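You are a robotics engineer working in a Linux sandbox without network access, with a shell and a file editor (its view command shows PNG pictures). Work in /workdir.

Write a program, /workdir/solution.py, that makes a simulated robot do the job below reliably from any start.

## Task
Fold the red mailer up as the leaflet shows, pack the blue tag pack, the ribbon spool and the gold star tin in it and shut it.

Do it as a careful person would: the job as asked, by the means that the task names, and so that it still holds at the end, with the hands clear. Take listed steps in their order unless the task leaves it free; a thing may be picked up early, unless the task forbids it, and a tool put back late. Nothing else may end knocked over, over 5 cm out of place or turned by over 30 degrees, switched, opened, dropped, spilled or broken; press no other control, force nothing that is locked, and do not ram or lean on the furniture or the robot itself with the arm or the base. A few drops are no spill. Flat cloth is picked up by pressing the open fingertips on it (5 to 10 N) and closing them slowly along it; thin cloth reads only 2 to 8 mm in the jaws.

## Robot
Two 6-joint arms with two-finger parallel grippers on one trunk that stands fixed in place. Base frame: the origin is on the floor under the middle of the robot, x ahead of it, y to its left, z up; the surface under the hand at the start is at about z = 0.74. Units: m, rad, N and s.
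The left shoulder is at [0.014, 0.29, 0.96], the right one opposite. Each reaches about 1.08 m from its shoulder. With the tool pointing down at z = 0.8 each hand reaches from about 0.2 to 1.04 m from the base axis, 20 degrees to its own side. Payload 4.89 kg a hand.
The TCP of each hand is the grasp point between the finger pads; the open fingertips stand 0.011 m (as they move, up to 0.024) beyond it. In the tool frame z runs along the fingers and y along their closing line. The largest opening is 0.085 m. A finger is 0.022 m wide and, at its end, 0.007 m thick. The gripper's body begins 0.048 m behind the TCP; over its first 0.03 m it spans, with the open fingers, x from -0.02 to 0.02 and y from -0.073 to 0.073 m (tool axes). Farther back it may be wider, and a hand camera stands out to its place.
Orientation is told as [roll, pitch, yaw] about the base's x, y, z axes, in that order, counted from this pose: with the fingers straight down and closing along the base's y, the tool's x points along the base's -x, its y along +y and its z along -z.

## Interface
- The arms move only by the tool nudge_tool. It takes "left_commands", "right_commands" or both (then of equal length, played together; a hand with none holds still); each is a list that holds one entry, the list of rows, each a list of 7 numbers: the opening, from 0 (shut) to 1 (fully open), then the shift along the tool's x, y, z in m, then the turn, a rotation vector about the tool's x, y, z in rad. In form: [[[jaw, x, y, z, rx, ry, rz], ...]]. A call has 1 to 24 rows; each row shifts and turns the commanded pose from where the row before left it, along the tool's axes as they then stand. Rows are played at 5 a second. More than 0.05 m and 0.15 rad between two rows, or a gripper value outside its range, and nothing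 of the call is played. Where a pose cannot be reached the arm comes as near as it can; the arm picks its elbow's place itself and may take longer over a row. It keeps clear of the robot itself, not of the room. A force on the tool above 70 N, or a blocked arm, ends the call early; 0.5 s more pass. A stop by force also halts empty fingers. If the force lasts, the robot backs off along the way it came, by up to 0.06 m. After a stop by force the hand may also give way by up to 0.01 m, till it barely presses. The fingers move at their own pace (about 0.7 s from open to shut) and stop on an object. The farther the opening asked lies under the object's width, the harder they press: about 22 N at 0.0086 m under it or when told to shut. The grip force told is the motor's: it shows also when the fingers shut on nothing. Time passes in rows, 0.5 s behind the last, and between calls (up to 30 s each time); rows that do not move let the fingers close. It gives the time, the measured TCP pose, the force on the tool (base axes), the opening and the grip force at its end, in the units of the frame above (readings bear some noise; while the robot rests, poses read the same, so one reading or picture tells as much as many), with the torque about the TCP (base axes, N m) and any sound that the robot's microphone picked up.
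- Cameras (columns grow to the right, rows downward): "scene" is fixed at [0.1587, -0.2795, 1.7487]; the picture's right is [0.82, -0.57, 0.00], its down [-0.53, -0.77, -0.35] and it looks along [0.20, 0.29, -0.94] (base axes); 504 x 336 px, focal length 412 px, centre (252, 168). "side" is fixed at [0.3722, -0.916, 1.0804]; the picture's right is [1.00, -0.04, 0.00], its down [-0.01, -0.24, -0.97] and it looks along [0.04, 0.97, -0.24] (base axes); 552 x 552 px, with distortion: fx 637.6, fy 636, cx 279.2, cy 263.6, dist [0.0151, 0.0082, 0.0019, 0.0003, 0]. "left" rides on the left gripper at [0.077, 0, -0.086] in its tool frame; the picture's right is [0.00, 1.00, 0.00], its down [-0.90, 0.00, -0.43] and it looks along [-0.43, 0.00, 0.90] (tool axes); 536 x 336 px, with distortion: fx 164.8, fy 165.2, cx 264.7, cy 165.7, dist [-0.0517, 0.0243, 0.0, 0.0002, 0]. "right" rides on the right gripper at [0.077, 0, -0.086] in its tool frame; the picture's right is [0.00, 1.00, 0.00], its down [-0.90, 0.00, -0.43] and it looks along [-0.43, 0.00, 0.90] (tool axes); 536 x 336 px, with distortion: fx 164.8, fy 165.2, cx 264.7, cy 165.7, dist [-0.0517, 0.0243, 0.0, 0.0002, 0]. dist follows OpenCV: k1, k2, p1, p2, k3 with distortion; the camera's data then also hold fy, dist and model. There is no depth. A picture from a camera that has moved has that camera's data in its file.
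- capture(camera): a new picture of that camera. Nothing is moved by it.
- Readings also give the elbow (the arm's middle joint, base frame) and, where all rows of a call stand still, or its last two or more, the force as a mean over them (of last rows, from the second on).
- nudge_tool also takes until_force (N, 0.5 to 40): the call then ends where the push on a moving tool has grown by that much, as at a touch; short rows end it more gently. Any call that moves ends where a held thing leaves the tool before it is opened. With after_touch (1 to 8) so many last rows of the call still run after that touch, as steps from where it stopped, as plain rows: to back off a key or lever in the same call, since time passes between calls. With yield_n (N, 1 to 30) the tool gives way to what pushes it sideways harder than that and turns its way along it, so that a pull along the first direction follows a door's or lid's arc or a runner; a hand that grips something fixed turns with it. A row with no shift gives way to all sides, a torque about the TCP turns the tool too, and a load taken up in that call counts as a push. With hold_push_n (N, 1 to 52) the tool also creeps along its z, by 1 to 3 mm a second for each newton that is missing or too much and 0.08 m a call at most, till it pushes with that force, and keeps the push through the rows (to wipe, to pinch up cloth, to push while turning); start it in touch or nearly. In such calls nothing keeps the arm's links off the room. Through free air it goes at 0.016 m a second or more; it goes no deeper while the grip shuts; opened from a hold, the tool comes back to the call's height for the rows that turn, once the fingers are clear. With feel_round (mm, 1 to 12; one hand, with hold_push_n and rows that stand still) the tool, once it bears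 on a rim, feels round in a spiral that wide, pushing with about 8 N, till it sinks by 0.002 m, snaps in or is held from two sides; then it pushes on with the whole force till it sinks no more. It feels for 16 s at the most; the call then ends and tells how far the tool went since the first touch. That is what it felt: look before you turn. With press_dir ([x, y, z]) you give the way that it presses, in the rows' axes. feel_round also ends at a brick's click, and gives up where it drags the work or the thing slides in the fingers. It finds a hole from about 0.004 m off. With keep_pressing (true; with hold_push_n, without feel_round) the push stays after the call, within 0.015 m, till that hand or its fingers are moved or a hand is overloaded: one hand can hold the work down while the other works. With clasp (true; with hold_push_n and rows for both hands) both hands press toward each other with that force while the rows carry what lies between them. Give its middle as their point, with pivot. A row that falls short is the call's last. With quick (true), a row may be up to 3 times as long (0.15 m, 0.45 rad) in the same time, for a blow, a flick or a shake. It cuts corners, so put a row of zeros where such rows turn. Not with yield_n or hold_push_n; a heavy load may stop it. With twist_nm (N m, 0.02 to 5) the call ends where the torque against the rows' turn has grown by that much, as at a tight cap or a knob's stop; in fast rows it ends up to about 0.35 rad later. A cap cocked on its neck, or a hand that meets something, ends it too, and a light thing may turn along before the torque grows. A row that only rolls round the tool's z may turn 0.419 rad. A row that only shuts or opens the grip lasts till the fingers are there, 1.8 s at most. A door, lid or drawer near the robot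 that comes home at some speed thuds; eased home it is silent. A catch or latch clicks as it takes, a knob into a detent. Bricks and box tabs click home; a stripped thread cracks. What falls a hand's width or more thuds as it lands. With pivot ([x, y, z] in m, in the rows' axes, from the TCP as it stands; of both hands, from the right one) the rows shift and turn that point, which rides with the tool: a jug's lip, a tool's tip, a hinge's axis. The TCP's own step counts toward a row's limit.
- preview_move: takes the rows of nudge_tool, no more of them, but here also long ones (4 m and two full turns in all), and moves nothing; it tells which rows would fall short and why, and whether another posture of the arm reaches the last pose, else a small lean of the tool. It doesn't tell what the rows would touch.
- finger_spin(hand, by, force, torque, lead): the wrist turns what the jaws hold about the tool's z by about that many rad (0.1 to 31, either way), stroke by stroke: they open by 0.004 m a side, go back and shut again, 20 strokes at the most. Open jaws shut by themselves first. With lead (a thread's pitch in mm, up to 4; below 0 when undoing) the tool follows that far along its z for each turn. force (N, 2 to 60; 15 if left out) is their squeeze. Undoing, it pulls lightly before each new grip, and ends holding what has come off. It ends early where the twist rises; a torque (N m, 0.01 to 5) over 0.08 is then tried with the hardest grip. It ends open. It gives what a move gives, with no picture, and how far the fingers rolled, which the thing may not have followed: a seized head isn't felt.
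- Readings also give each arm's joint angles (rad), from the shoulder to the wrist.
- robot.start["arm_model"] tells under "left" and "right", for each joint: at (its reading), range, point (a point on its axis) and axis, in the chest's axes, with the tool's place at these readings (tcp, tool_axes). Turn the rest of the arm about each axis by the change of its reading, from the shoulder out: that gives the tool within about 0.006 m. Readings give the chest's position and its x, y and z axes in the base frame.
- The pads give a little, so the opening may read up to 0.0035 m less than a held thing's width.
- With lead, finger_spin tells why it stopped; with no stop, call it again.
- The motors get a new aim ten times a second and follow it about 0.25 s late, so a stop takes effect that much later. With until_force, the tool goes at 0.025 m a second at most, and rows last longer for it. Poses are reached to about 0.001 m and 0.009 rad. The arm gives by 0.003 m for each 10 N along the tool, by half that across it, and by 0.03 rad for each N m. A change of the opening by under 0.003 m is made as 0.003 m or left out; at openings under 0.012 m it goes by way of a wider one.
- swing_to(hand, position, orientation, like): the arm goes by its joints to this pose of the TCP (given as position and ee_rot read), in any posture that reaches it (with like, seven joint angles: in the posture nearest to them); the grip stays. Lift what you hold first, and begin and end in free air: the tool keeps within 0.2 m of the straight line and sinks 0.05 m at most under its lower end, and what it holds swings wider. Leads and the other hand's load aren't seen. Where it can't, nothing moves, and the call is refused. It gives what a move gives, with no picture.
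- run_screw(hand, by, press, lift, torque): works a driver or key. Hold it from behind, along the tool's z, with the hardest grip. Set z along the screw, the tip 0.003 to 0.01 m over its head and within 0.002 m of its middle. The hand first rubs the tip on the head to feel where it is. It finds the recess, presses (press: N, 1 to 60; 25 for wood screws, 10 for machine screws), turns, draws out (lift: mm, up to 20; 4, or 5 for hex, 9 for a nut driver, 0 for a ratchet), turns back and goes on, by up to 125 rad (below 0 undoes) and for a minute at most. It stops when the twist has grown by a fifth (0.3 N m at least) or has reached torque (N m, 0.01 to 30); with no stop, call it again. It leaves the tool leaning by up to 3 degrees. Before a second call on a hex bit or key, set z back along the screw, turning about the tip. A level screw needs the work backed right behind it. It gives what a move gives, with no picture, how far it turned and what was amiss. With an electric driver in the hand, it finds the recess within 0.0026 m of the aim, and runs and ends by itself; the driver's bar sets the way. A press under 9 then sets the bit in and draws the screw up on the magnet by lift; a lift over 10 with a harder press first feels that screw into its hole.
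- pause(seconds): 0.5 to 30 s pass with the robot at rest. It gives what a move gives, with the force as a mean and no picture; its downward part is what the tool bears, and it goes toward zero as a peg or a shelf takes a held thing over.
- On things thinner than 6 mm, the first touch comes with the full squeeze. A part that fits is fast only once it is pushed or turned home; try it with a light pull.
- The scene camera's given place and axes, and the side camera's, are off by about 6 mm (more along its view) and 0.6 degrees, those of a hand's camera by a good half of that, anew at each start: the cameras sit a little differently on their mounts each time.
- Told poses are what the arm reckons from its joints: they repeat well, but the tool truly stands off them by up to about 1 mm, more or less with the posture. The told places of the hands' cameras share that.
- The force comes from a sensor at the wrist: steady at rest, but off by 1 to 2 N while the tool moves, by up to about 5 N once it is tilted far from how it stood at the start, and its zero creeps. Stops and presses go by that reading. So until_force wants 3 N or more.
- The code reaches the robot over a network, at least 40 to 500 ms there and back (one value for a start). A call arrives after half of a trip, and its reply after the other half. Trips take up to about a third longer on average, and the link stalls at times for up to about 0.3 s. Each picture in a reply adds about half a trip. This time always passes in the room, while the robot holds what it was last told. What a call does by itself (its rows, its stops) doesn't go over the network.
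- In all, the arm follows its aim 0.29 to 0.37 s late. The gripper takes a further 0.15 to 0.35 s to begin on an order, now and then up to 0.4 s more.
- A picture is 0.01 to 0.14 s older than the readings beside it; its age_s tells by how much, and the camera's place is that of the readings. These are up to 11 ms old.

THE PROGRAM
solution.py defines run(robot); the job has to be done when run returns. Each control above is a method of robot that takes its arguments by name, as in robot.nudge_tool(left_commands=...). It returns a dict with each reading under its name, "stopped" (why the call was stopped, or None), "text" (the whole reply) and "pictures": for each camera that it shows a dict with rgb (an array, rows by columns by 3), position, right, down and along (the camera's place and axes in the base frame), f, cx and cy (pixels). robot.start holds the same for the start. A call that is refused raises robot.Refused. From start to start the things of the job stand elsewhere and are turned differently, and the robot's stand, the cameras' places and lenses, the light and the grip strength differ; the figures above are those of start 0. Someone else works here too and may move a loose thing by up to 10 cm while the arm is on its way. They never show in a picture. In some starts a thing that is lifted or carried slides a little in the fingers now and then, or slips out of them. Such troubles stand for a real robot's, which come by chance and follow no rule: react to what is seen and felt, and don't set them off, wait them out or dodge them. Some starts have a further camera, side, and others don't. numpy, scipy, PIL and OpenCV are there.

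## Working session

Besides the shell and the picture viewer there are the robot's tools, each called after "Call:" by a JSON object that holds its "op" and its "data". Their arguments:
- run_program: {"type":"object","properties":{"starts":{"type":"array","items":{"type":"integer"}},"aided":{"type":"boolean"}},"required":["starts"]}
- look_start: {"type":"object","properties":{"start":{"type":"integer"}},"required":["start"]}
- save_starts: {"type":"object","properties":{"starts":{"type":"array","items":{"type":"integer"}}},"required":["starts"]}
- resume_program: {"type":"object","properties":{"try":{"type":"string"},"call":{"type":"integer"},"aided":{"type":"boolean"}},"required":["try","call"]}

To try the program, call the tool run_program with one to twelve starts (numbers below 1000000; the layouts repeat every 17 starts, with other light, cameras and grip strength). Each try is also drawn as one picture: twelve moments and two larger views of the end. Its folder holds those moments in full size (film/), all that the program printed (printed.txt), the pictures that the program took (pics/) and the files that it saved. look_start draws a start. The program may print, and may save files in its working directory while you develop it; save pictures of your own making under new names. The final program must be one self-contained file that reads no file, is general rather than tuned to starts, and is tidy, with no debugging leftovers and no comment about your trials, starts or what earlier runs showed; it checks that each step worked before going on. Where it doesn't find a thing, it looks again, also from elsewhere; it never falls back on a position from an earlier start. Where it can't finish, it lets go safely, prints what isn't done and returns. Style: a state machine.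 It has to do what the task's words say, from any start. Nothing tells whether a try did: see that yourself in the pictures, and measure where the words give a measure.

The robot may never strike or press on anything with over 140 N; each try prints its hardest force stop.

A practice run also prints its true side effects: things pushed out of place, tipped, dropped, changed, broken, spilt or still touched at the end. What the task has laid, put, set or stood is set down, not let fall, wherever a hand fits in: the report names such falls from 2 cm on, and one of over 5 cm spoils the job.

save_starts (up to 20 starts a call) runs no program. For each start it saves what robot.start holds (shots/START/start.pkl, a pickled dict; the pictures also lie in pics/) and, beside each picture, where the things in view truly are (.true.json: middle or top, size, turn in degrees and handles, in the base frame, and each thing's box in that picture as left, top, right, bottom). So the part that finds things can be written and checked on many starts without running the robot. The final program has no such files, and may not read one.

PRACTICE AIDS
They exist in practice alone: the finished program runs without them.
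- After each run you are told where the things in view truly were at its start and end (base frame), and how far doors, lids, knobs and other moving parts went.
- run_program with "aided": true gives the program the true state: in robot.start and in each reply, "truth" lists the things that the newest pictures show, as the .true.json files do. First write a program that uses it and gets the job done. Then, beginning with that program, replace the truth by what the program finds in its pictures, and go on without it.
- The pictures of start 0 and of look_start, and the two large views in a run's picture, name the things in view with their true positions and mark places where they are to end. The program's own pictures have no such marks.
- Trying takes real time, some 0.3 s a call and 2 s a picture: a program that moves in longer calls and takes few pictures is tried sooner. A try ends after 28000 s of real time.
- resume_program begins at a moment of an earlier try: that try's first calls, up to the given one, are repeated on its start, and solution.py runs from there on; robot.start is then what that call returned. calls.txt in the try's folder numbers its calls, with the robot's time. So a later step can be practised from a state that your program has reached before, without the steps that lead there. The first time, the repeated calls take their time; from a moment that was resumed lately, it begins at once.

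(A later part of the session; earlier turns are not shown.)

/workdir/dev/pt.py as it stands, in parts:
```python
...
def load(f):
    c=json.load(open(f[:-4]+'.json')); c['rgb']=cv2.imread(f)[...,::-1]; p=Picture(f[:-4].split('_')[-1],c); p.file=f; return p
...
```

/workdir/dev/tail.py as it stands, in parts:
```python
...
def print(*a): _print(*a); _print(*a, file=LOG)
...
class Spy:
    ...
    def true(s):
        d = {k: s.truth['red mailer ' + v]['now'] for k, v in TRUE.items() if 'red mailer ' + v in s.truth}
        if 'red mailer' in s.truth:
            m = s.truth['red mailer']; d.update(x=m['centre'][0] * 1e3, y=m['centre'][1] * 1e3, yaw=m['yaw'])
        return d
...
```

Call:
{"op": "run_program", "data": {"starts": [119,121,125,132], "aided": true}}

```text
start 119: the program ran to its end; ended at 797 s after 349 calls; force stops 0; side effects: none; picture: runs/045_start119/film.png
truly, at the start (base frame, m): red mailer middle [0.33, 0.094, 0.741], turned -75.0 degrees; blue tag pack middle [0.456, -0.27, 0.756], turned -78.0 degrees; red mailer inside top [0.334, 0.095, 0.743], turned -75.0 degrees; ribbon spool middle [0.28, -0.307, 0.756], turned -78.0 degrees; gold star tin middle [0.368, -0.289, 0.756], turned -78.0 degrees; red mailer lid middle [0.518, 0.146, 0.741], turned to -0.0 degrees (shut 90.0, open 0.0); red mailer tuck flap middle [0.607, 0.17, 0.741], turned to -0.0 degrees (shut 90.0, open 0.0); red mailer right lid wing middle [0.547, 0.04, 0.741], turned to 0.0 degrees (shut 90.0, open 0.0); red mailer back wall middle [0.425, 0.12, 0.741], turned to -0.0 degrees (shut 90.0, open 0.0); red mailer left lid wing middle [0.489, 0.251, 0.741], turned to 0.0 degrees (shut 90.0, open 0.0); red mailer right back ear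 middle [0.454, 0.007, 0.741], turned to 0.0 degrees (shut 90.0, open 0.0); mailer leaflet middle [0.817, 0.146, 0.873], turned -84.0 degrees; red mailer left back ear middle [0.392, 0.233, 0.741], turned to 0.0 degrees (shut 90.0, open 0.0); red mailer right outer wall middle [0.364, -0.031, 0.741], turned to 0.0 degrees (shut 90.0, open 0.0); red mailer right wall top middle [0.375, -0.069, 0.741], turned to 0.0 degrees (shut 90.0, open 0.0); red mailer left outer wall middle [0.296, 0.22, 0.741], turned to 0.0 degrees (shut 90.0, open 0.0)
truly, at the end (base frame, m): red mailer middle [0.538, 0.096, 0.741], turned -88.0 degrees; blue tag pack middle [0.542, 0.138, 0.751], turned 7.0 degrees; red mailer inside top [0.542, 0.096, 0.743], turned -88.0 degrees; ribbon spool middle [0.569, 0.079, 0.751], turned 13.0 degrees; gold star tin middle [0.514, 0.078, 0.751], turned -78.0 degrees; red mailer right wall top middle [0.541, 0.006, 0.814], turned to 92.3 degrees (shut 90.0, open 0.0); red mailer left wall top middle [0.535, 0.186, 0.814], turned to 92.8 degrees (shut 90.0, open 0.0); red mailer right front ear middle [0.507, 0.005, 0.777], turned to 89.6 degrees (shut 90.0, open 0.0); red mailer left front ear middle [0.501, 0.185, 0.777], turned to 89.6 degrees (shut 90.0, open 0.0); red mailer right outer wall middle [0.541, 0.002, 0.778], turned to 89.6 degrees (shut 90.0, open 0.0); red mailer right lid wing middle [0.542, 0.017, 0.785], turned to 96.8 degrees (shut 90.0, open 0.0); red mailer left outer wall middle [0.535, 0.189, 0.778], turned to 89.6 degrees (shut 90.0, open 0.0); red mailer right inner wall middle [0.541, 0.01, 0.778], turned to 87.2 degrees (shut 90.0, open 0.0); red mailer left lid wing middle [0.536, 0.176, 0.785], turned to 93.6 degrees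 (shut 90.0, open 0.0); red mailer left inner wall middle [0.535, 0.182, 0.778], turned to 86.6 degrees (shut 90.0, open 0.0); red mailer right back ear middle [0.574, 0.007, 0.776], turned to 89.6 degrees (shut 90.0, open 0.0)
truly, parts that move: red mailer lid turns from 90 (shut) to 0 (open) degrees: -0 at the start, -3.3 to 91.2 on the way, 91.2 at the end; red mailer tuck flap turns from 90 (shut) to 0 (open) degrees: -0 at the start, -6.1 to 109.2 on the way, 88.5 at the end; red mailer right lid wing turns from 90 (shut) to 0 (open) degrees: 0 at the start, 0 to 165.6 on the way, 96.8 at the end; red mailer back wall turns from 90 (shut) to 0 (open) degrees: -0 at the start, -0 to 161.7 on the way, 91 at the end; red mailer left lid wing turns from 90 (shut) to 0 (open) degrees: 0 at the start, 0 to 160.7 on the way, 93.6 at the end; red mailer right back ear turns from 90 (shut) to 0 (open) degrees: 0 at the start, -75.8 to 151.9 on the way, 89.6 at the end; red mailer left back ear turns from 90 (shut) to 0 (open) degrees: 0 at the start, -75.8 to 149.9 on the way, 89.6 at the end; red mailer right outer wall turns from 90 (shut) to 0 (open) degrees: 0 at the start, -0.9 to 90.4 on the way, 89.6 at the end
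search
survey
raise lid
set wall back wall
raise front
set wall front wall
fold ears right
fold ears left
raise side left
roll side left
raise side right
roll side right
pack blue tag pack
pack ribbon spool
pack gold star tin
fold wing left
fold wing right
bend flap
shut lid
inspect
The mailer is folded, packed and shut.

start 121: the program ran to its end; ended at 742 s after 343 calls; force stops 0; side effects: none; picture: runs/045_start121/film.png
truly, at the start (base frame, m): red mailer middle [0.338, 0.141, 0.741], turned -96.0 degrees; blue tag pack middle [0.492, -0.188, 0.756], turned -92.0 degrees; red mailer inside top [0.342, 0.141, 0.743], turned -96.0 degrees; ribbon spool middle [0.312, -0.181, 0.756], turned -92.0 degrees; gold star tin middle [0.402, -0.185, 0.756], turned -92.0 degrees; red mailer left lid wing middle [0.543, 0.23, 0.741], turned to 0.0 degrees (shut 90.0, open 0.0); goods board middle [0.402, -0.185, 0.744], turned -92.0 degrees; red mailer tuck flap middle [0.623, 0.112, 0.741], turned to -0.0 degrees (shut 90.0, open 0.0); red mailer left back ear middle [0.446, 0.248, 0.741], turned to 0.0 degrees (shut 90.0, open 0.0); mailer leaflet middle [0.798, 0.071, 0.873], turned -94.0 degrees; red mailer lid middle [0.531, 0.121, 0.741], turned to -0.0 degrees (shut 90.0, open 0.0); red mailer back wall middle [0.435, 0.131, 0.741], turned to -0.0 degrees (shut 90.0, open 0.0); red mailer left wall top middle [0.355, 0.31, 0.741], turned to 0.0 degrees (shut 90.0, open 0.0); red mailer left outer wall middle [0.351, 0.271, 0.741], turned to 0.0 degrees (shut 90.0, open 0.0); red mailer left inner wall middle [0.359, 0.349, 0.741], turned to 0.0 degrees (shut 90.0, open 0.0); red mailer right lid wing middle [0.52, 0.012, 0.741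], turned to 0.0 degrees (shut 90.0, open 0.0)
truly, at the end (base frame, m): red mailer middle [0.525, 0.19, 0.741], turned -94.0 degrees; blue tag pack middle [0.534, 0.232, 0.751], turned -1.0 degrees; red mailer inside top [0.529, 0.19, 0.743], turned -94.0 degrees; ribbon spool middle [0.552, 0.169, 0.751], turned -92.0 degrees; gold star tin middle [0.497, 0.174, 0.751], turned -91.0 degrees; red mailer left wall top middle [0.532, 0.28, 0.814], turned to 93.2 degrees (shut 90.0, open 0.0); red mailer right wall top middle [0.518, 0.1, 0.814], turned to 92.3 degrees (shut 90.0, open 0.0); red mailer left front ear middle [0.498, 0.283, 0.777], turned to 89.6 degrees (shut 90.0, open 0.0); red mailer right front ear middle [0.484, 0.103, 0.777], turned to 89.5 degrees (shut 90.0, open 0.0); red mailer left outer wall middle [0.532, 0.284, 0.778], turned to 89.6 degrees (shut 90.0, open 0.0); red mailer right outer wall middle [0.518, 0.097, 0.778], turned to 89.6 degrees (shut 90.0, open 0.0); red mailer left lid wing middle [0.532, 0.27, 0.785], turned to 95.1 degrees (shut 90.0, open 0.0); red mailer right lid wing middle [0.52, 0.111, 0.785], turned to 96.0 degrees (shut 90.0, open 0.0); red mailer left inner wall middle [0.532, 0.277, 0.778], turned to 86.2 degrees (shut 90.0, open 0.0); red mailer right inner wall middle [0.519, 0.104, 0.778], turned to 87.2 degrees (shut 90.0, open 0.0); red mailer left back ear middle [0.565, 0.278, 0.776], turned to 89.6 degrees (shut 90.0, open 0.0)
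truly, parts that move: red mailer left lid wing turns from 90 (shut) to 0 (open) degrees: 0 at the start, 0 to 163.4 on the way, 95.1 at the end; red mailer tuck flap turns from 90 (shut) to 0 (open) degrees: -0 at the start, -6.1 to 107.6 on the way, 88.5 at the end; red mailer left back ear turns from 90 (shut) to 0 (open) degrees: 0 at the start, -75.7 to 151.6 on the way, 89.6 at the end; red mailer lid turns from 90 (shut) to 0 (open) degrees: -0 at the start, -3.8 to 91.2 on the way, 91.2 at the end; red mailer back wall turns from 90 (shut) to 0 (open) degrees: -0 at the start, -0 to 161.7 on the way, 91 at the end; red mailer left wall top turns from 90 (shut) to 0 (open) degrees: 0 at the start, -4.1 to 94.9 on the way, 93.2 at the end; red mailer left outer wall turns from 90 (shut) to 0 (open) degrees: 0 at the start, 0 to 90.4 on the way, 89.6 at the end; red mailer left inner wall turns from 90 (shut) to 0 (open) degrees: 0 at the start, 0 to 127.9 on the way, 86.2 at the end
search
survey
raise lid
set wall back wall
raise front
set wall front wall
fold ears right
fold ears left
raise side left
roll side left
raise side right
roll side right
pack blue tag pack
pack ribbon spool
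pack gold star tin
fold wing left
fold wing right
bend flap
shut lid
inspect
The mailer is folded, packed and shut.

start 125: the program ran to its end; ended at 732 s after 347 calls; force stops 0; side effects: none; picture: runs/045_start125/film.png
truly, at the start (base frame, m): red mailer middle [0.422, 0.112, 0.741], turned -95.0 degrees; blue tag pack middle [0.45, -0.395, 0.756], turned -161.0 degrees; red mailer inside top [0.426, 0.111, 0.743], turned -95.0 degrees; ribbon spool middle [0.39, -0.225, 0.756], turned -161.0 degrees; gold star tin middle [0.42, -0.31, 0.756], turned -161.0 degrees; goods board middle [0.42, -0.31, 0.744], turned -161.0 degrees; red mailer back wall middle [0.519, 0.103, 0.741], turned to -0.0 degrees (shut 90.0, open 0.0); red mailer lid middle [0.615, 0.094, 0.741], turned to -0.0 degrees (shut 90.0, open 0.0); red mailer right lid wing middle [0.606, -0.015, 0.741], turned to 0.0 degrees (shut 90.0, open 0.0); red mailer right back ear middle [0.508, -0.014, 0.741], turned to 0.0 degrees (shut 90.0, open 0.0); red mailer tuck flap middle [0.708, 0.086, 0.741], turned to -0.0 degrees (shut 90.0, open 0.0); red mailer right outer wall middle [0.41, -0.018, 0.741], turned to 0.0 degrees (shut 90.0, open 0.0); red mailer left lid wing middle [0.625, 0.203, 0.741], turned to 0.0 degrees (shut 90.0, open 0.0); red mailer left back ear middle [0.528, 0.22, 0.741], turned to 0.0 degrees (shut 90.0, open 0.0); red mailer right wall top middle [0.407, -0.058, 0.741], turned to 0.0 degrees (shut 90.0, open 0.0); red mailer right inner wall middle [0.403, -0.097, 0.741], turned to 0.0 degrees (shut 90.0, open 0.0)
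truly, at the end (base frame, m): red mailer middle [0.621, 0.1, 0.741], turned -88.0 degrees; blue tag pack middle [0.623, 0.142, 0.751], turned -174.0 degrees; red mailer inside top [0.625, 0.1, 0.743], turned -88.0 degrees; ribbon spool middle [0.65, 0.083, 0.751], turned -160.0 degrees; gold star tin middle [0.596, 0.08, 0.751], turned -160.0 degrees; red mailer right wall top middle [0.625, 0.01, 0.814], turned to 92.5 degrees (shut 90.0, open 0.0); red mailer left wall top middle [0.618, 0.19, 0.814], turned to 93.0 degrees (shut 90.0, open 0.0); red mailer right front ear middle [0.591, 0.008, 0.777], turned to 89.5 degrees (shut 90.0, open 0.0); red mailer left front ear middle [0.584, 0.188, 0.777], turned to 89.5 degrees (shut 90.0, open 0.0); red mailer right outer wall middle [0.625, 0.006, 0.778], turned to 89.6 degrees (shut 90.0, open 0.0); red mailer right lid wing middle [0.626, 0.021, 0.785], turned to 95.6 degrees (shut 90.0, open 0.0); red mailer left outer wall middle [0.618, 0.193, 0.778], turned to 89.6 degrees (shut 90.0, open 0.0); red mailer left lid wing middle [0.619, 0.179, 0.785], turned to 95.1 degrees (shut 90.0, open 0.0); red mailer right inner wall middle [0.625, 0.013, 0.778], turned to 87.0 degrees (shut 90.0, open 0.0); red mailer left inner wall middle [0.618, 0.186, 0.778], turned to 86.4 degrees (shut 90.0, open 0.0); red mailer right back ear middle [0.658, 0.011, 0.776], turned to 89.6 degrees (shut 90.0, open 0.0)
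truly, parts that move: red mailer back wall turns from 90 (shut) to 0 (open) degrees: -0 at the start, -0 to 161.4 on the way, 91 at the end; red mailer lid turns from 90 (shut) to 0 (open) degrees: -0 at the start, -3.7 to 91.2 on the way, 91.2 at the end; red mailer right lid wing turns from 90 (shut) to 0 (open) degrees: 0 at the start, 0 to 164.1 on the way, 95.6 at the end; red mailer right back ear turns from 90 (shut) to 0 (open) degrees: 0 at the start, -74.8 to 152 on the way, 89.6 at the end; red mailer tuck flap turns from 90 (shut) to 0 (open) degrees: -0 at the start, -6.6 to 106.2 on the way, 88.5 at the end; red mailer right outer wall turns from 90 (shut) to 0 (open) degrees: 0 at the start, 0 to 90.4 on the way, 89.6 at the end; red mailer left lid wing turns from 90 (shut) to 0 (open) degrees: 0 at the start, 0 to 163.5 on the way, 95.1 at the end; red mailer left back ear turns from 90 (shut) to 0 (open) degrees: 0 at the start, -74.8 to 152.2 on the way, 89.6 at the end
search
survey
raise lid
set wall back wall
raise front
set wall front wall
fold ears right
fold ears left
raise side left
roll side left
raise side right
roll side right
pack blue tag pack
pack ribbon spool
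pack gold star tin
fold wing left
fold wing right
bend flap
shut lid
inspect
The mailer is folded, packed and shut.

start 132: the program ran to its end; ended at 405 s after 204 calls; force stops 0; side effects: goods board was pushed out of place; picture: runs/045_start132/film.png
truly, at the start (base frame, m): red mailer middle [0.453, 0.184, 0.741], turned -89.0 degrees; blue tag pack middle [0.457, -0.286, 0.756], turned 179.0 degrees; red mailer inside top [0.457, 0.184, 0.743], turned -89.0 degrees; ribbon spool middle [0.458, -0.106, 0.757], turned 179.0 degrees; gold star tin middle [0.458, -0.196, 0.756], turned 179.0 degrees; goods board middle [0.458, -0.196, 0.744], turned 179.0 degrees; red mailer back wall middle [0.551, 0.185, 0.741], turned to -0.0 degrees (shut 90.0, open 0.0); red mailer left back ear middle [0.548, 0.303, 0.741], turned to 0.0 degrees (shut 90.0, open 0.0); red mailer left outer wall middle [0.451, 0.314, 0.741], turned to 0.0 degrees (shut 90.0, open 0.0); red mailer left wall top middle [0.451, 0.354, 0.741], turned to 0.0 degrees (shut 90.0, open 0.0); red mailer left lid wing middle [0.646, 0.296, 0.741], turned to 0.0 degrees (shut 90.0, open 0.0); red mailer lid middle [0.647, 0.186, 0.741], turned to 0.0 degrees (shut 90.0, open 0.0); red mailer front wall middle [0.355, 0.183, 0.741], turned to 0.0 degrees (shut 90.0, open 0.0); red mailer left inner wall middle [0.451, 0.393, 0.741], turned to 0.0 degrees (shut 90.0, open 0.0); red mailer left front ear middle [0.355, 0.301, 0.741], turned to 0.0 degrees (shut 90.0, open 0.0); red mailer right inner wall middle [0.455, -0.025, 0.741], turned to -0.0 degrees (shut 90.0, open 0.0)
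truly, at the end (base frame, m): red mailer middle [0.618, 0.145, 0.741], turned -90.0 degrees; blue tag pack middle [0.49, -0.311, 0.756], turned 148.0 degrees; red mailer inside top [0.622, 0.145, 0.743], turned -90.0 degrees; ribbon spool middle [0.584, -0.159, 0.757], turned 148.0 degrees; gold star tin middle [0.537, -0.235, 0.756], turned 148.0 degrees; red mailer left lid wing middle [0.683, 0.254, 0.875], turned to 0.0 degrees (shut 90.0, open 0.0); red mailer right lid wing middle [0.682, 0.035, 0.875], turned to 0.2 degrees (shut 90.0, open 0.0); red mailer left wall top middle [0.618, 0.235, 0.814], turned to 93.7 degrees (shut 90.0, open 0.0); red mailer right front ear middle [0.582, 0.055, 0.778], turned to 89.9 degrees (shut 90.0, open 0.0); red mailer left front ear middle [0.583, 0.235, 0.778], turned to 89.5 degrees (shut 90.0, open 0.0); red mailer left outer wall middle [0.618, 0.238, 0.778], turned to 89.6 degrees (shut 90.0, open 0.0); red mailer tuck flap middle [0.674, 0.145, 0.966], turned to 17.6 degrees (shut 90.0, open 0.0); red mailer left inner wall middle [0.618, 0.231, 0.778], turned to 85.8 degrees (shut 90.0, open 0.0); red mailer right back ear middle [0.652, 0.053, 0.778], turned to 86.4 degrees (shut 90.0, open 0.0); red mailer left back ear middle [0.653, 0.235, 0.778], turned to 89.5 degrees (shut 90.0, open 0.0); red mailer right wall top middle [0.617, -0.025, 0.742], turned to -0.2 degrees (shut 90.0, open 0.0)
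truly, parts that move: red mailer back wall turns from 90 (shut) to 0 (open) degrees: -0 at the start, -0 to 161.2 on the way, 88.1 at the end; red mailer left back ear turns from 90 (shut) to 0 (open) degrees: 0 at the start, -74 to 151.4 on the way, 89.5 at the end; red mailer left outer wall turns from 90 (shut) to 0 (open) degrees: 0 at the start, 0 to 90.4 on the way, 89.6 at the end; red mailer left wall top turns from 90 (shut) to 0 (open) degrees: 0 at the start, -4 to 94.9 on the way, 93.7 at the end; red mailer left lid wing turns from 90 (shut) to 0 (open) degrees: 0 at the start, 0 to 0 on the way, 0 at the end; red mailer lid turns from 90 (shut) to 0 (open) degrees: 0 at the start, 0 to 8.5 on the way, 0.8 at the end; red mailer front wall turns from 90 (shut) to 0 (open) degrees: 0 at the start, 0 to 161.6 on the way, 88.1 at the end; red mailer left inner wall turns from 90 (shut) to 0 (open) degrees: 0 at the start, 0 to 126.8 on the way, 85.8 at the end
search
survey
raise lid
set wall back wall
raise front
set wall front wall
fold ears right
fold ears left
raise side left
roll side left
raise side right
  setback: no free table beside the edge
raise side right
  setback: no free table beside the edge
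raise side right
  setback: no free table beside the edge
Not done: "raise side right" and the steps after it.
```

```bash
cd /workdir; python3 dev/sum.py 045; head -42 runs/045_start132/log.txt | cut -c1-190
```

```text
045_start119 t=795 Fmax=(45, 'roll_side:1214') agree>=0.73 poserr<=3.0
    B=68 tk=20 | F=0 B=99 | F=50 B=88 | F=95 B=88 | Rbe=89 Rfe=91 F=88 B=88 | Lbe=87 Lfe=90 F=88 B=86 | Lo=85 Li=28 | Lt=95 Li=86 | Ro=86 Ri=27 | Rt=94 Ri=86 | pack=(-47,5,11) | spool=(18,32,11) | tin=(18,-23,11) | Lw=94 | Rw=97 | tk=45 | lid=91 | lid=91 tk=88 F=89 B=91 Lw=94 Rw=97 pack=(-44,5,11) spool=(15,30,11) tin=(15,-25,11)
045_start121 t=740 Fmax=(46, 'roll_side:1214') agree>=0.76 poserr<=2.8
    B=67 tk=20 | F=0 B=98 | F=51 B=86 | F=94 B=86 | Rbe=89 Rfe=88 F=86 B=85 | Lbe=88 Lfe=90 F=86 B=87 | Lo=86 Li=28 | Lt=95 Li=85 | Ro=85 Ri=27 | Rt=94 Ri=86 | pack=(-47,6,11) | spool=(17,31,11) | tin=(18,-26,11) | Lw=95 | Rw=96 | tk=45 | lid=91 | lid=91 tk=88 F=89 B=90 Lw=95 Rw=96 pack=(-45,6,11) spool=(15,27,11) tin=(19,-30,11)
045_start125 t=731 Fmax=(48, 'roll_side:1213') agree>=0.79 poserr<=2.5
    B=67 tk=19 | F=0 B=98 | F=50 B=87 | F=94 B=87 | Rbe=88 Rfe=89 F=85 B=86 | Lbe=88 Lfe=89 F=85 B=86 | Lo=85 Li=28 | Lt=95 Li=85 | Ro=85 Ri=28 | Rt=94 Ri=86 | pack=(-47,4,11) | spool=(18,30,11) | tin=(18,-25,11) | Lw=95 | Rw=96 | tk=45 | lid=91 | lid=91 tk=88 F=89 B=91 Lw=95 Rw=96 pack=(-43,0,11) spool=(17,27,11) tin=(19,-26,11)
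045_start132 t=405 Fmax=(45, 'roll_side:1214') agree>=0.77 poserr<=4.0
    B=66 tk=19 | F=0 B=97 | F=50 B=86 | F=94 B=86 | Rbe=86 Rfe=90 F=86 B=84 | Lbe=88 Lfe=88 F=86 B=86 | Lo=85 Li=28 | Lt=95 Li=85 | Ro=0 Ri=0 | Ro=0 Ri=0 | Ro=0 Ri=0
    ! ('raise_side', 1)@157: setback: no free table beside the edge
    ! ('raise_side', 1)@172: setback: no free table beside the edge
    ! ('raise_side', 1)@188: setback: no free table beside the edge
    ! ('raise_side', 1)@188: Not done: "raise side right" and the steps after it.
search
=== ('search',) after call 0
   find blue score 0.15 err [26. -4.] ['scene', 'right', 'left']
   find gold score 0.22 err [-8. 18.] ['scene', 'right', 'left']
survey
=== ('survey',) after call 0
#1 survey:1037 t6 l(-159.9,-30.0,230.2) r(159.8,-30.5,230.4) >> x=453 y=184 yaw=-89 pack(470,-4,16) spool(290,0,17) tin(380,-1,16)
#4 survey:1037 t10 l(-170.3,-39.7,149.9) r(170.3,-40.1,149.7) 
#7 survey:1037 t12 l(-169.0,-50.8,200.3) r(170.1,-49.7,200.8) F(1,-2,-1) 
   saw x=452(-0.7) y=184(+0.3) yaw=-89(-0.4) agree 0.89
   find gold score 0.09 err [-0. 14.] ['left', 'right', 'scene']
   table [ 340. -440.] 0
   room [610. 140. -90.]
raise lid
=== ('raise_lid',) after call 10
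#11 raise_lid:1058 t20 l(-60.6,270.3,150.0) w25.8 r(20.0,184.4,119.2) F(1,-3,-0) 
   saw x=452(-0.7) y=185(+1.1) yaw=-89(-0.5) agree 0.91
#15 pin:833 t22 r(19.8,185.7,10.9) F(1,-2,0) 
#16 pin:834 t24 r(19.5,185.6,4.7) F(4,-9,28) 
#17 crease:896 t27 l(-15.1,314.2,8.4) w25.8 
#18 crease:898 t28 l(-15.4,314.6,3.0) w25.8 TOUCH 
#19 crease:906 t31 l(-15.5,306.2,3.1) F(2,14,-0) w28.5 
#20 crease:909 t35 l(-15.8,277.5,57.7) F(0,10,9) w27.0 >> tk=56
#21 crease:912 t37 l(-15.1,308.4,41.5) w25.1 >> tk=25
#22 push_up:923 t40 l(-15.4,243.0,49.8) F(2,2,0) w43.7 >> tk=79
#23 take_edge:929 t42 l(-15.1,262.2,45.5) F(1,1,2) w3.0 
#24 unpin:847 t44 r(19.9,185.5,21.7) F(1,-2,-1) 
#25 pin:833 t46 r(19.5,20.0,10.8) F(1,-3,-0) 
#26 pin:834 t48 r(19.6,19.9,4.6) F(3,-5,21) 
#27 raise_lid:1067 t50 l(-15.0,149.7,212.0) F(2,-1,-4) w3.0 >> B=55 lid=8 tk=37
#28 slide_to:1093 t53 l(32.2,307.1,212.0) F(-1,-3,-5) w3.0 r(66.5,176.9,4.8) F(1,-7,19) >> lid=6 x=609 y=144 yaw=-91 pack(496,29,16) spool(341,119,17) tin(419,74,16)
   saw x=610(+1.0) y=140(-4.0) yaw=-90(+1.0) agree 0.91
#29 raise_lid:1070 t55 l(-15.4,224.7,148.5) w3.0 >> B=30 lid=4 tk=57 spool(296,-34,17)
#30 unpin:847 t56 r(19.7,20.6,27.8) F(2,-3,-1) >> x=611 spool(297,-32,17)
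#31 pin:833 t58 r(160.2,-0.9,9.7) >> tin(374,-78,17)
#32 pin:834 t60 r(160.4,-0.0,2.7) F(2,-9,32) 
#33 raise_lid:1074 t64 l(-16.5,-92.3,184.0) F(-5,-1,1) w3.0 >> B=128 lid=6 tk=-6
#34 raise_lid:1076 t67 l(-16.4,-92.4,184.0) F(-5,-1,1) w3.0 r(160.4,0.1,2.7) F(2,-9,35) 
#35 raise_lid:1077 t69 l(-15.9,70.2,236.8) F(-3,-2,2) w3.0 >> B=81 lid=4 tk=25
#36 raise_lid:1078 t71 l(-15.8,70.8,236.3) w42.2 >> B=79 lid=2 tk=19
#37 raise_lid:1080 t73 l(-170.5,-20.1,280.3) w42.2 >> B=66
#38 park:828 t78 l(-170.0,-49.4,200.0) F(-1,-2,-1) 
```

View /workdir/runs/045_start132/film.png

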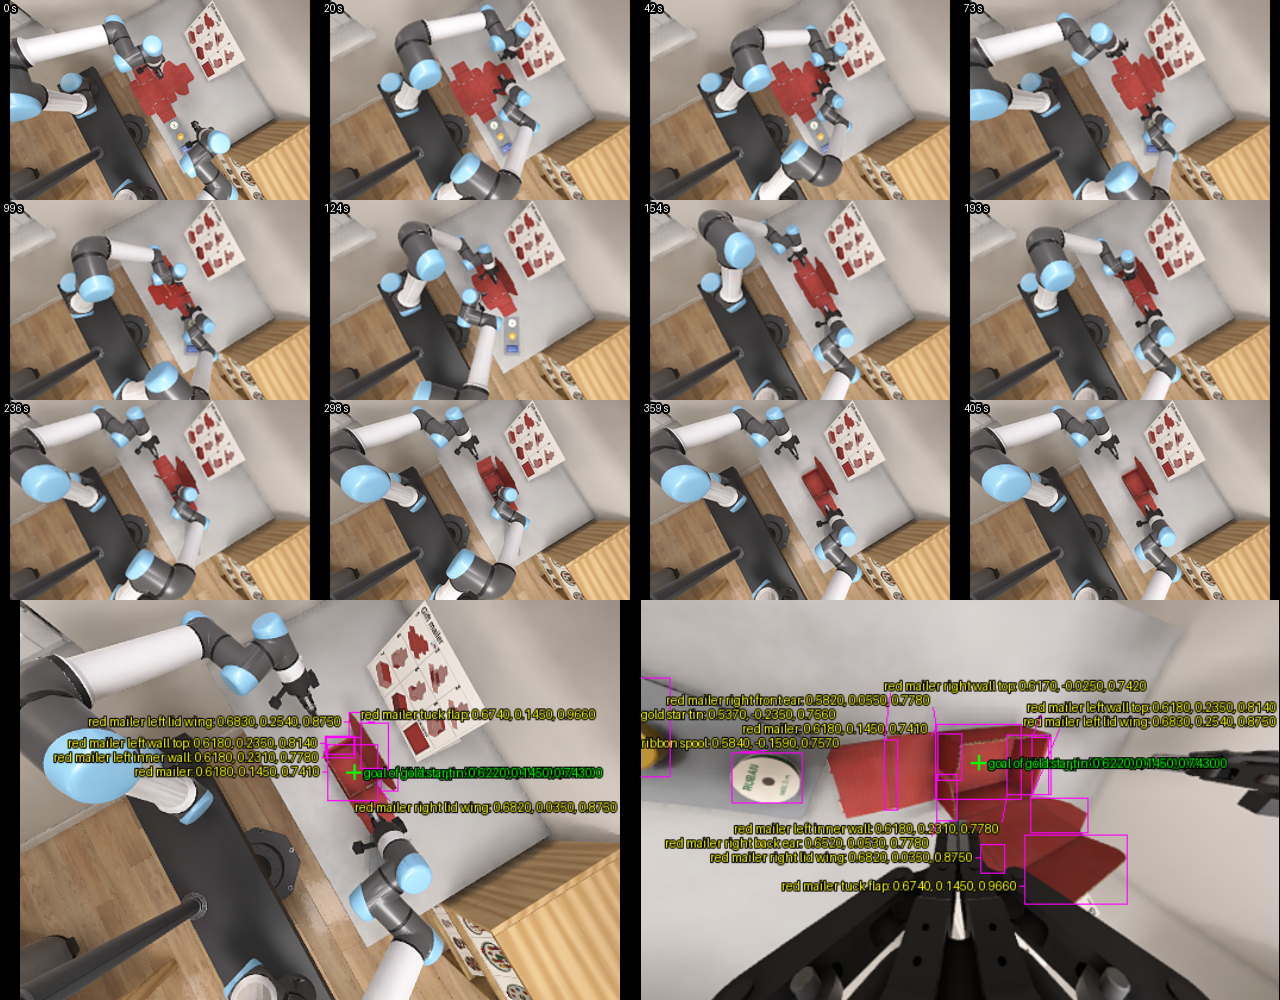

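```bash
cd /workdir && for f in runs/04[345]_*/log.txt; do echo "-- $f"; grep -E '(pack|spool|tin)\(' $f | grep -v "^#1 survey" | sed -E 's/ t[0-9]+.*>>/ /; s/^#//; s/:[0-9]+//' | sed -E 's/ [A-Za-z]+=-?[0-9]+//g' | grep -vE 'pick|set_down|push_aside' | tr '\n' ';' | cut -c1-420; echo; done; grep -l "" runs/0[0-3]*/printed.txt | wc -l; python3 - <<'E'
import json,glob
for f in glob.glob('/workdir/shots/13/pics/*.true.json')+glob.glob('/workdir/shots/2/pics/*scene.true.json'):
    for t in json.load(open(f))['things']:
        if t['name'] in('goods board','mailer leaflet'): print({k:v for k,v in t.items() if k!='box'})
E
```

```text
-- runs/043_start9/log.txt
227 park  pack(-47,4,11) spool(401,-196,16) tin(383,-108,16);295 unpin  pack(-45,1,11) spool(20,25,11) tin(19,-28,11);300 sit_astride  pack(-48,1,11);305 fold_wing  spool(16,29,11);306 fold_wing  tin(16,-24,11);312 unpin  pack(-44,4,11);313 unpin  pack(-44,1,11) tin(17,-28,11);

-- runs/044_start102/log.txt

-- runs/044_start103/log.txt
197 square_walls  spool(365,-144,16 tilt1);198 square_walls  spool(364,-116,16);200 square_walls  spool(389,-150,16);

-- runs/044_start106/log.txt

-- runs/044_start108/log.txt
302 sit_astride  pack(-46,9,11);308 let_go  tin(18,-22,11);315 sit_astride  spool(20,32,11);

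-- runs/045_start119/log.txt
287 sit_astride  pack(-48,4,11);292 fold_wing  pack(-44,7,11);300 unpin  pack(-45,3,11) tin(21,-26,11);305 sit_astride  pack(-50,3,11) spool(17,31,11) tin(17,-23,11);317 unpin  pack(-43,7,11);318 unpin  pack(-44,5,11) spool(15,30,11) tin(15,-25,11);

-- runs/045_start121/log.txt
295 unpin  pack(-44,4,11) spool(23,26,11) tin(21,-29,11);300 sit_astride  pack(-47,3,11) spool(20,26,11);302 >> tin(19,-30,11);312 unpin  pack(-45,6,11);313 unpin  spool(15,27,11);

-- runs/045_start125/log.txt
262 approach  tin(370,-215,16);287 sit_astride  spool(16,29,11);291 fold_wing  spool(19,32,11);297 >> pack(-48,5,11);299 unpin  pack(-43,1,11) spool(22,27,11) tin(22,-28,11);304 sit_astride  pack(-47,1,11) spool(18,28,11) tin(19,-26,11);316 unpin  pack(-42,3,11);317 unpin  pack(-43,0,11) spool(17,27,11);

-- runs/045_start132/log.txt
28 slide_to  pack(496,29,16) spool(341,119,17) tin(419,74,16);29 raise_lid  spool(296,-34,17);30 unpin  spool(297,-32,17);31 pin  tin(374,-78,17);64 crease  spool(302,-24,17) tin(379,-71,16);120 fold_ears  pack(456,-123,16);130 crease  spool(304,-29,17);168 withdraw  tin(380,-79,16 tilt1);182 crease  pack(457,-125,16 tilt1);

40
{'name': 'mailer leaflet', 'centre': [0.798, 0.071, 0.873], 'size': [0.42, 0.193, 0.265], 'yaw': -94.0, 'tilt': 0, 'foot_top_z': [0.74, 1.005]}
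{'name': 'goods board', 'centre': [0.402, -0.184, 0.744], 'size': [0.11, 0.27, 0.008], 'yaw': -92.0, 'tilt': 0, 'foot_top_z': [0.74, 0.748]}
```

```bash
cd /workdir && awk '/=== .*pack.*blue/{p=1} /=== .*pack.*tin/{p=0} p' runs/045_start119/log.txt | cut -c1-150; grep -h "crease:9" runs/045_start119/log.txt | grep F | cut -c1-110
```

```text
=== ('pack', 'blue tag pack') after call 195
#196 unpin:847 t487 l(-46.3,-11.0,24.9) >> B=89
#197 park:828 t492 l(-170.7,-50.7,199.6) 
   saw x=540(-1.1) y=92(+0.5) yaw=-89(+0.4) B=90(+0.5) tk=19(+0.4) F=88(-1.3) agree 0.88
#201 preview every row is in reach
#202 look_for:1258 t497 r(398.9,-180.6,199.9) w85.2 
   fit blue 0.64 err [-1.9  1.8  0. ] 1.0
#205 preview every row is in reach
#206 approach:1272 t505 r(357.8,-94.6,72.0) w85.2 
   fit blue 0.55 err [-0.6  1.6  0. ] 0.0
#209 pick:1316 t508 r(0.0,0.8,25.8) w63.1 
#210 pick:1317 t511 r(-0.3,-0.3,4.8) w63.1 
#211 pick:1319 t514 r(-0.2,0.1,6.1) w44.4 
#212 pick:1321 t516 r(0.3,-0.1,106.7) w44.4 >> pack(359,-94,118)
#213 set_down:1334 t521 r(-16.2,-4.9,109.0) w44.4 >> pack(-17,-3,112)
#215 set_down:1337 t523 r(-15.8,2.6,29.9) w44.4 >> pack(-15,4,32)
#216 set_down:1339 t526 r(-16.1,3.9,8.7) w44.4 TOUCH >> pack(-15,6,11)
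#217 set_down:1342 t528 r(-15.9,3.6,7.8) w51.6 
#218 set_down:1343 t530 r(-15.9,1.6,35.0) w51.6 
#219 push_aside:1349 t532 r(24.4,4.2,8.0) 
#220 push_aside:1351 t535 r(-12.9,4.4,8.0) >> pack(-47,5,11)
#221 push_aside:1352 t537 r(0.2,-7.4,110.3) 
#222 pack:1241 t538 r(-0.5,-20.8,135.1) w60.7 
pack ribbon spool
=== ('pack', 'ribbon spool') after call 225
#226 park:828 t544 r(170.4,-49.3,200.2) 
   saw x=540(-1.0) y=92(+0.4) yaw=-89(+0.3) B=90(+0.5) tk=19(+0.5) F=87(-1.6) agree 0.88
#230 preview every row is in reach
#231 look_for:1258 t549 r(393.1,-180.4,201.3) w84.8 
   fit white 0.82 err [-0.8  0.6  0. ] 
#234 preview right hand would fall short: row 6, 7, 9, 10, 12 (row 6: the arm would meet the robot's body; short by 0.017 m and 0.052 rad; no clear po
#235 preview right hand would fall short: row 7, 8, 9, 11, 12 (row 7: the arm would meet the robot's body; short by 0.014 m and 0.07 rad; no clear pos
#236 preview right hand would fall short: row 8, 9, 11, 12 (row 8: the arm would meet the robot's body; short by 0.032 m and 0.0 rad; another posture 
#237 preview right hand would fall short: row 8, 9, 10, 11, 12 (row 8: the arm would meet the robot's body; short by 0.01 m and 0.105 rad; another pos
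#238 preview right hand would fall short: row 10, 11, 12 (row 10: the arm would meet the robot's body; short by 0.012 m and 0.0 rad; no clear posture 
#239 preview right hand would fall short: row 11, 12 (row 11: the arm would meet the robot's body; short by 0.051 m and 0.0 rad; another posture of th
#240 preview every row is in reach
#241 approach:1272 t560 r(394.6,-270.5,74.9) w84.8 
   fit white 0.64 err [-0.8  1.   0. ] 
#244 pick:1316 t563 r(-0.3,-0.0,25.8) w71.6 
#245 pick:1317 t565 r(-0.2,-0.6,6.5) w71.6 
#246 pick:1319 t567 r(0.1,-1.2,7.6) w53.6 
#247 pick:1321 t570 r(0.9,-1.2,106.5) w53.6 >> spool(393,-270,116)
#248 set_down:1334 t575 r(18.7,-3.0,111.9) w53.6 >> spool(18,-0,113)
#250 set_down:1337 t578 r(17.7,20.8,33.4) w53.6 >> spool(18,24,34)
#251 set_down:1339 t580 r(17.7,29.5,10.0) F(-1,0,2) w53.6 TOUCH >> x=542 spool(18,32,11)
#252 set_down:1342 t582 r(17.7,30.0,8.6) w60.4 
#253 set_down:1343 t585 r(18.4,-3.3,109.6) w60.4 
#254 pack:1241 t587 r(-0.2,-20.5,134.9) w60.4 
pack gold star tin
#19 crease:906 t38 l(-14.6,306.3,3.5) F(1,12,1) w28.8 
#20 crease:909 t43 l(-14.7,277.8,56.9) F(-1,11,11) w28.3 >> tk=55
#63 crease:906 t156 r(34.8,-118.1,3.3) F(1,-9,5) w26.0 >> x=533
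#64 crease:909 t161 r(35.1,-86.2,59.9) F(3,-12,10) w28.8 >> F=50 x=536
#65 crease:912 t163 r(35.1,-121.1,45.3) w26.0 >> F=22
#130 crease:906 t332 l(-229.8,-17.1,2.8) F(-14,-1,2) w28.8 
#131 crease:909 t337 l(-199.7,-17.0,60.4) F(-14,-4,17) w28.8 >> Li=51 y=88 yaw=-88
#168 crease:906 t423 r(230.2,-17.8,3.0) F(15,-0,3) w28.8 >> y=93
#169 crease:909 t428 r(200.1,-17.9,61.2) F(15,-5,17) w28.8 >> Ri=51
```

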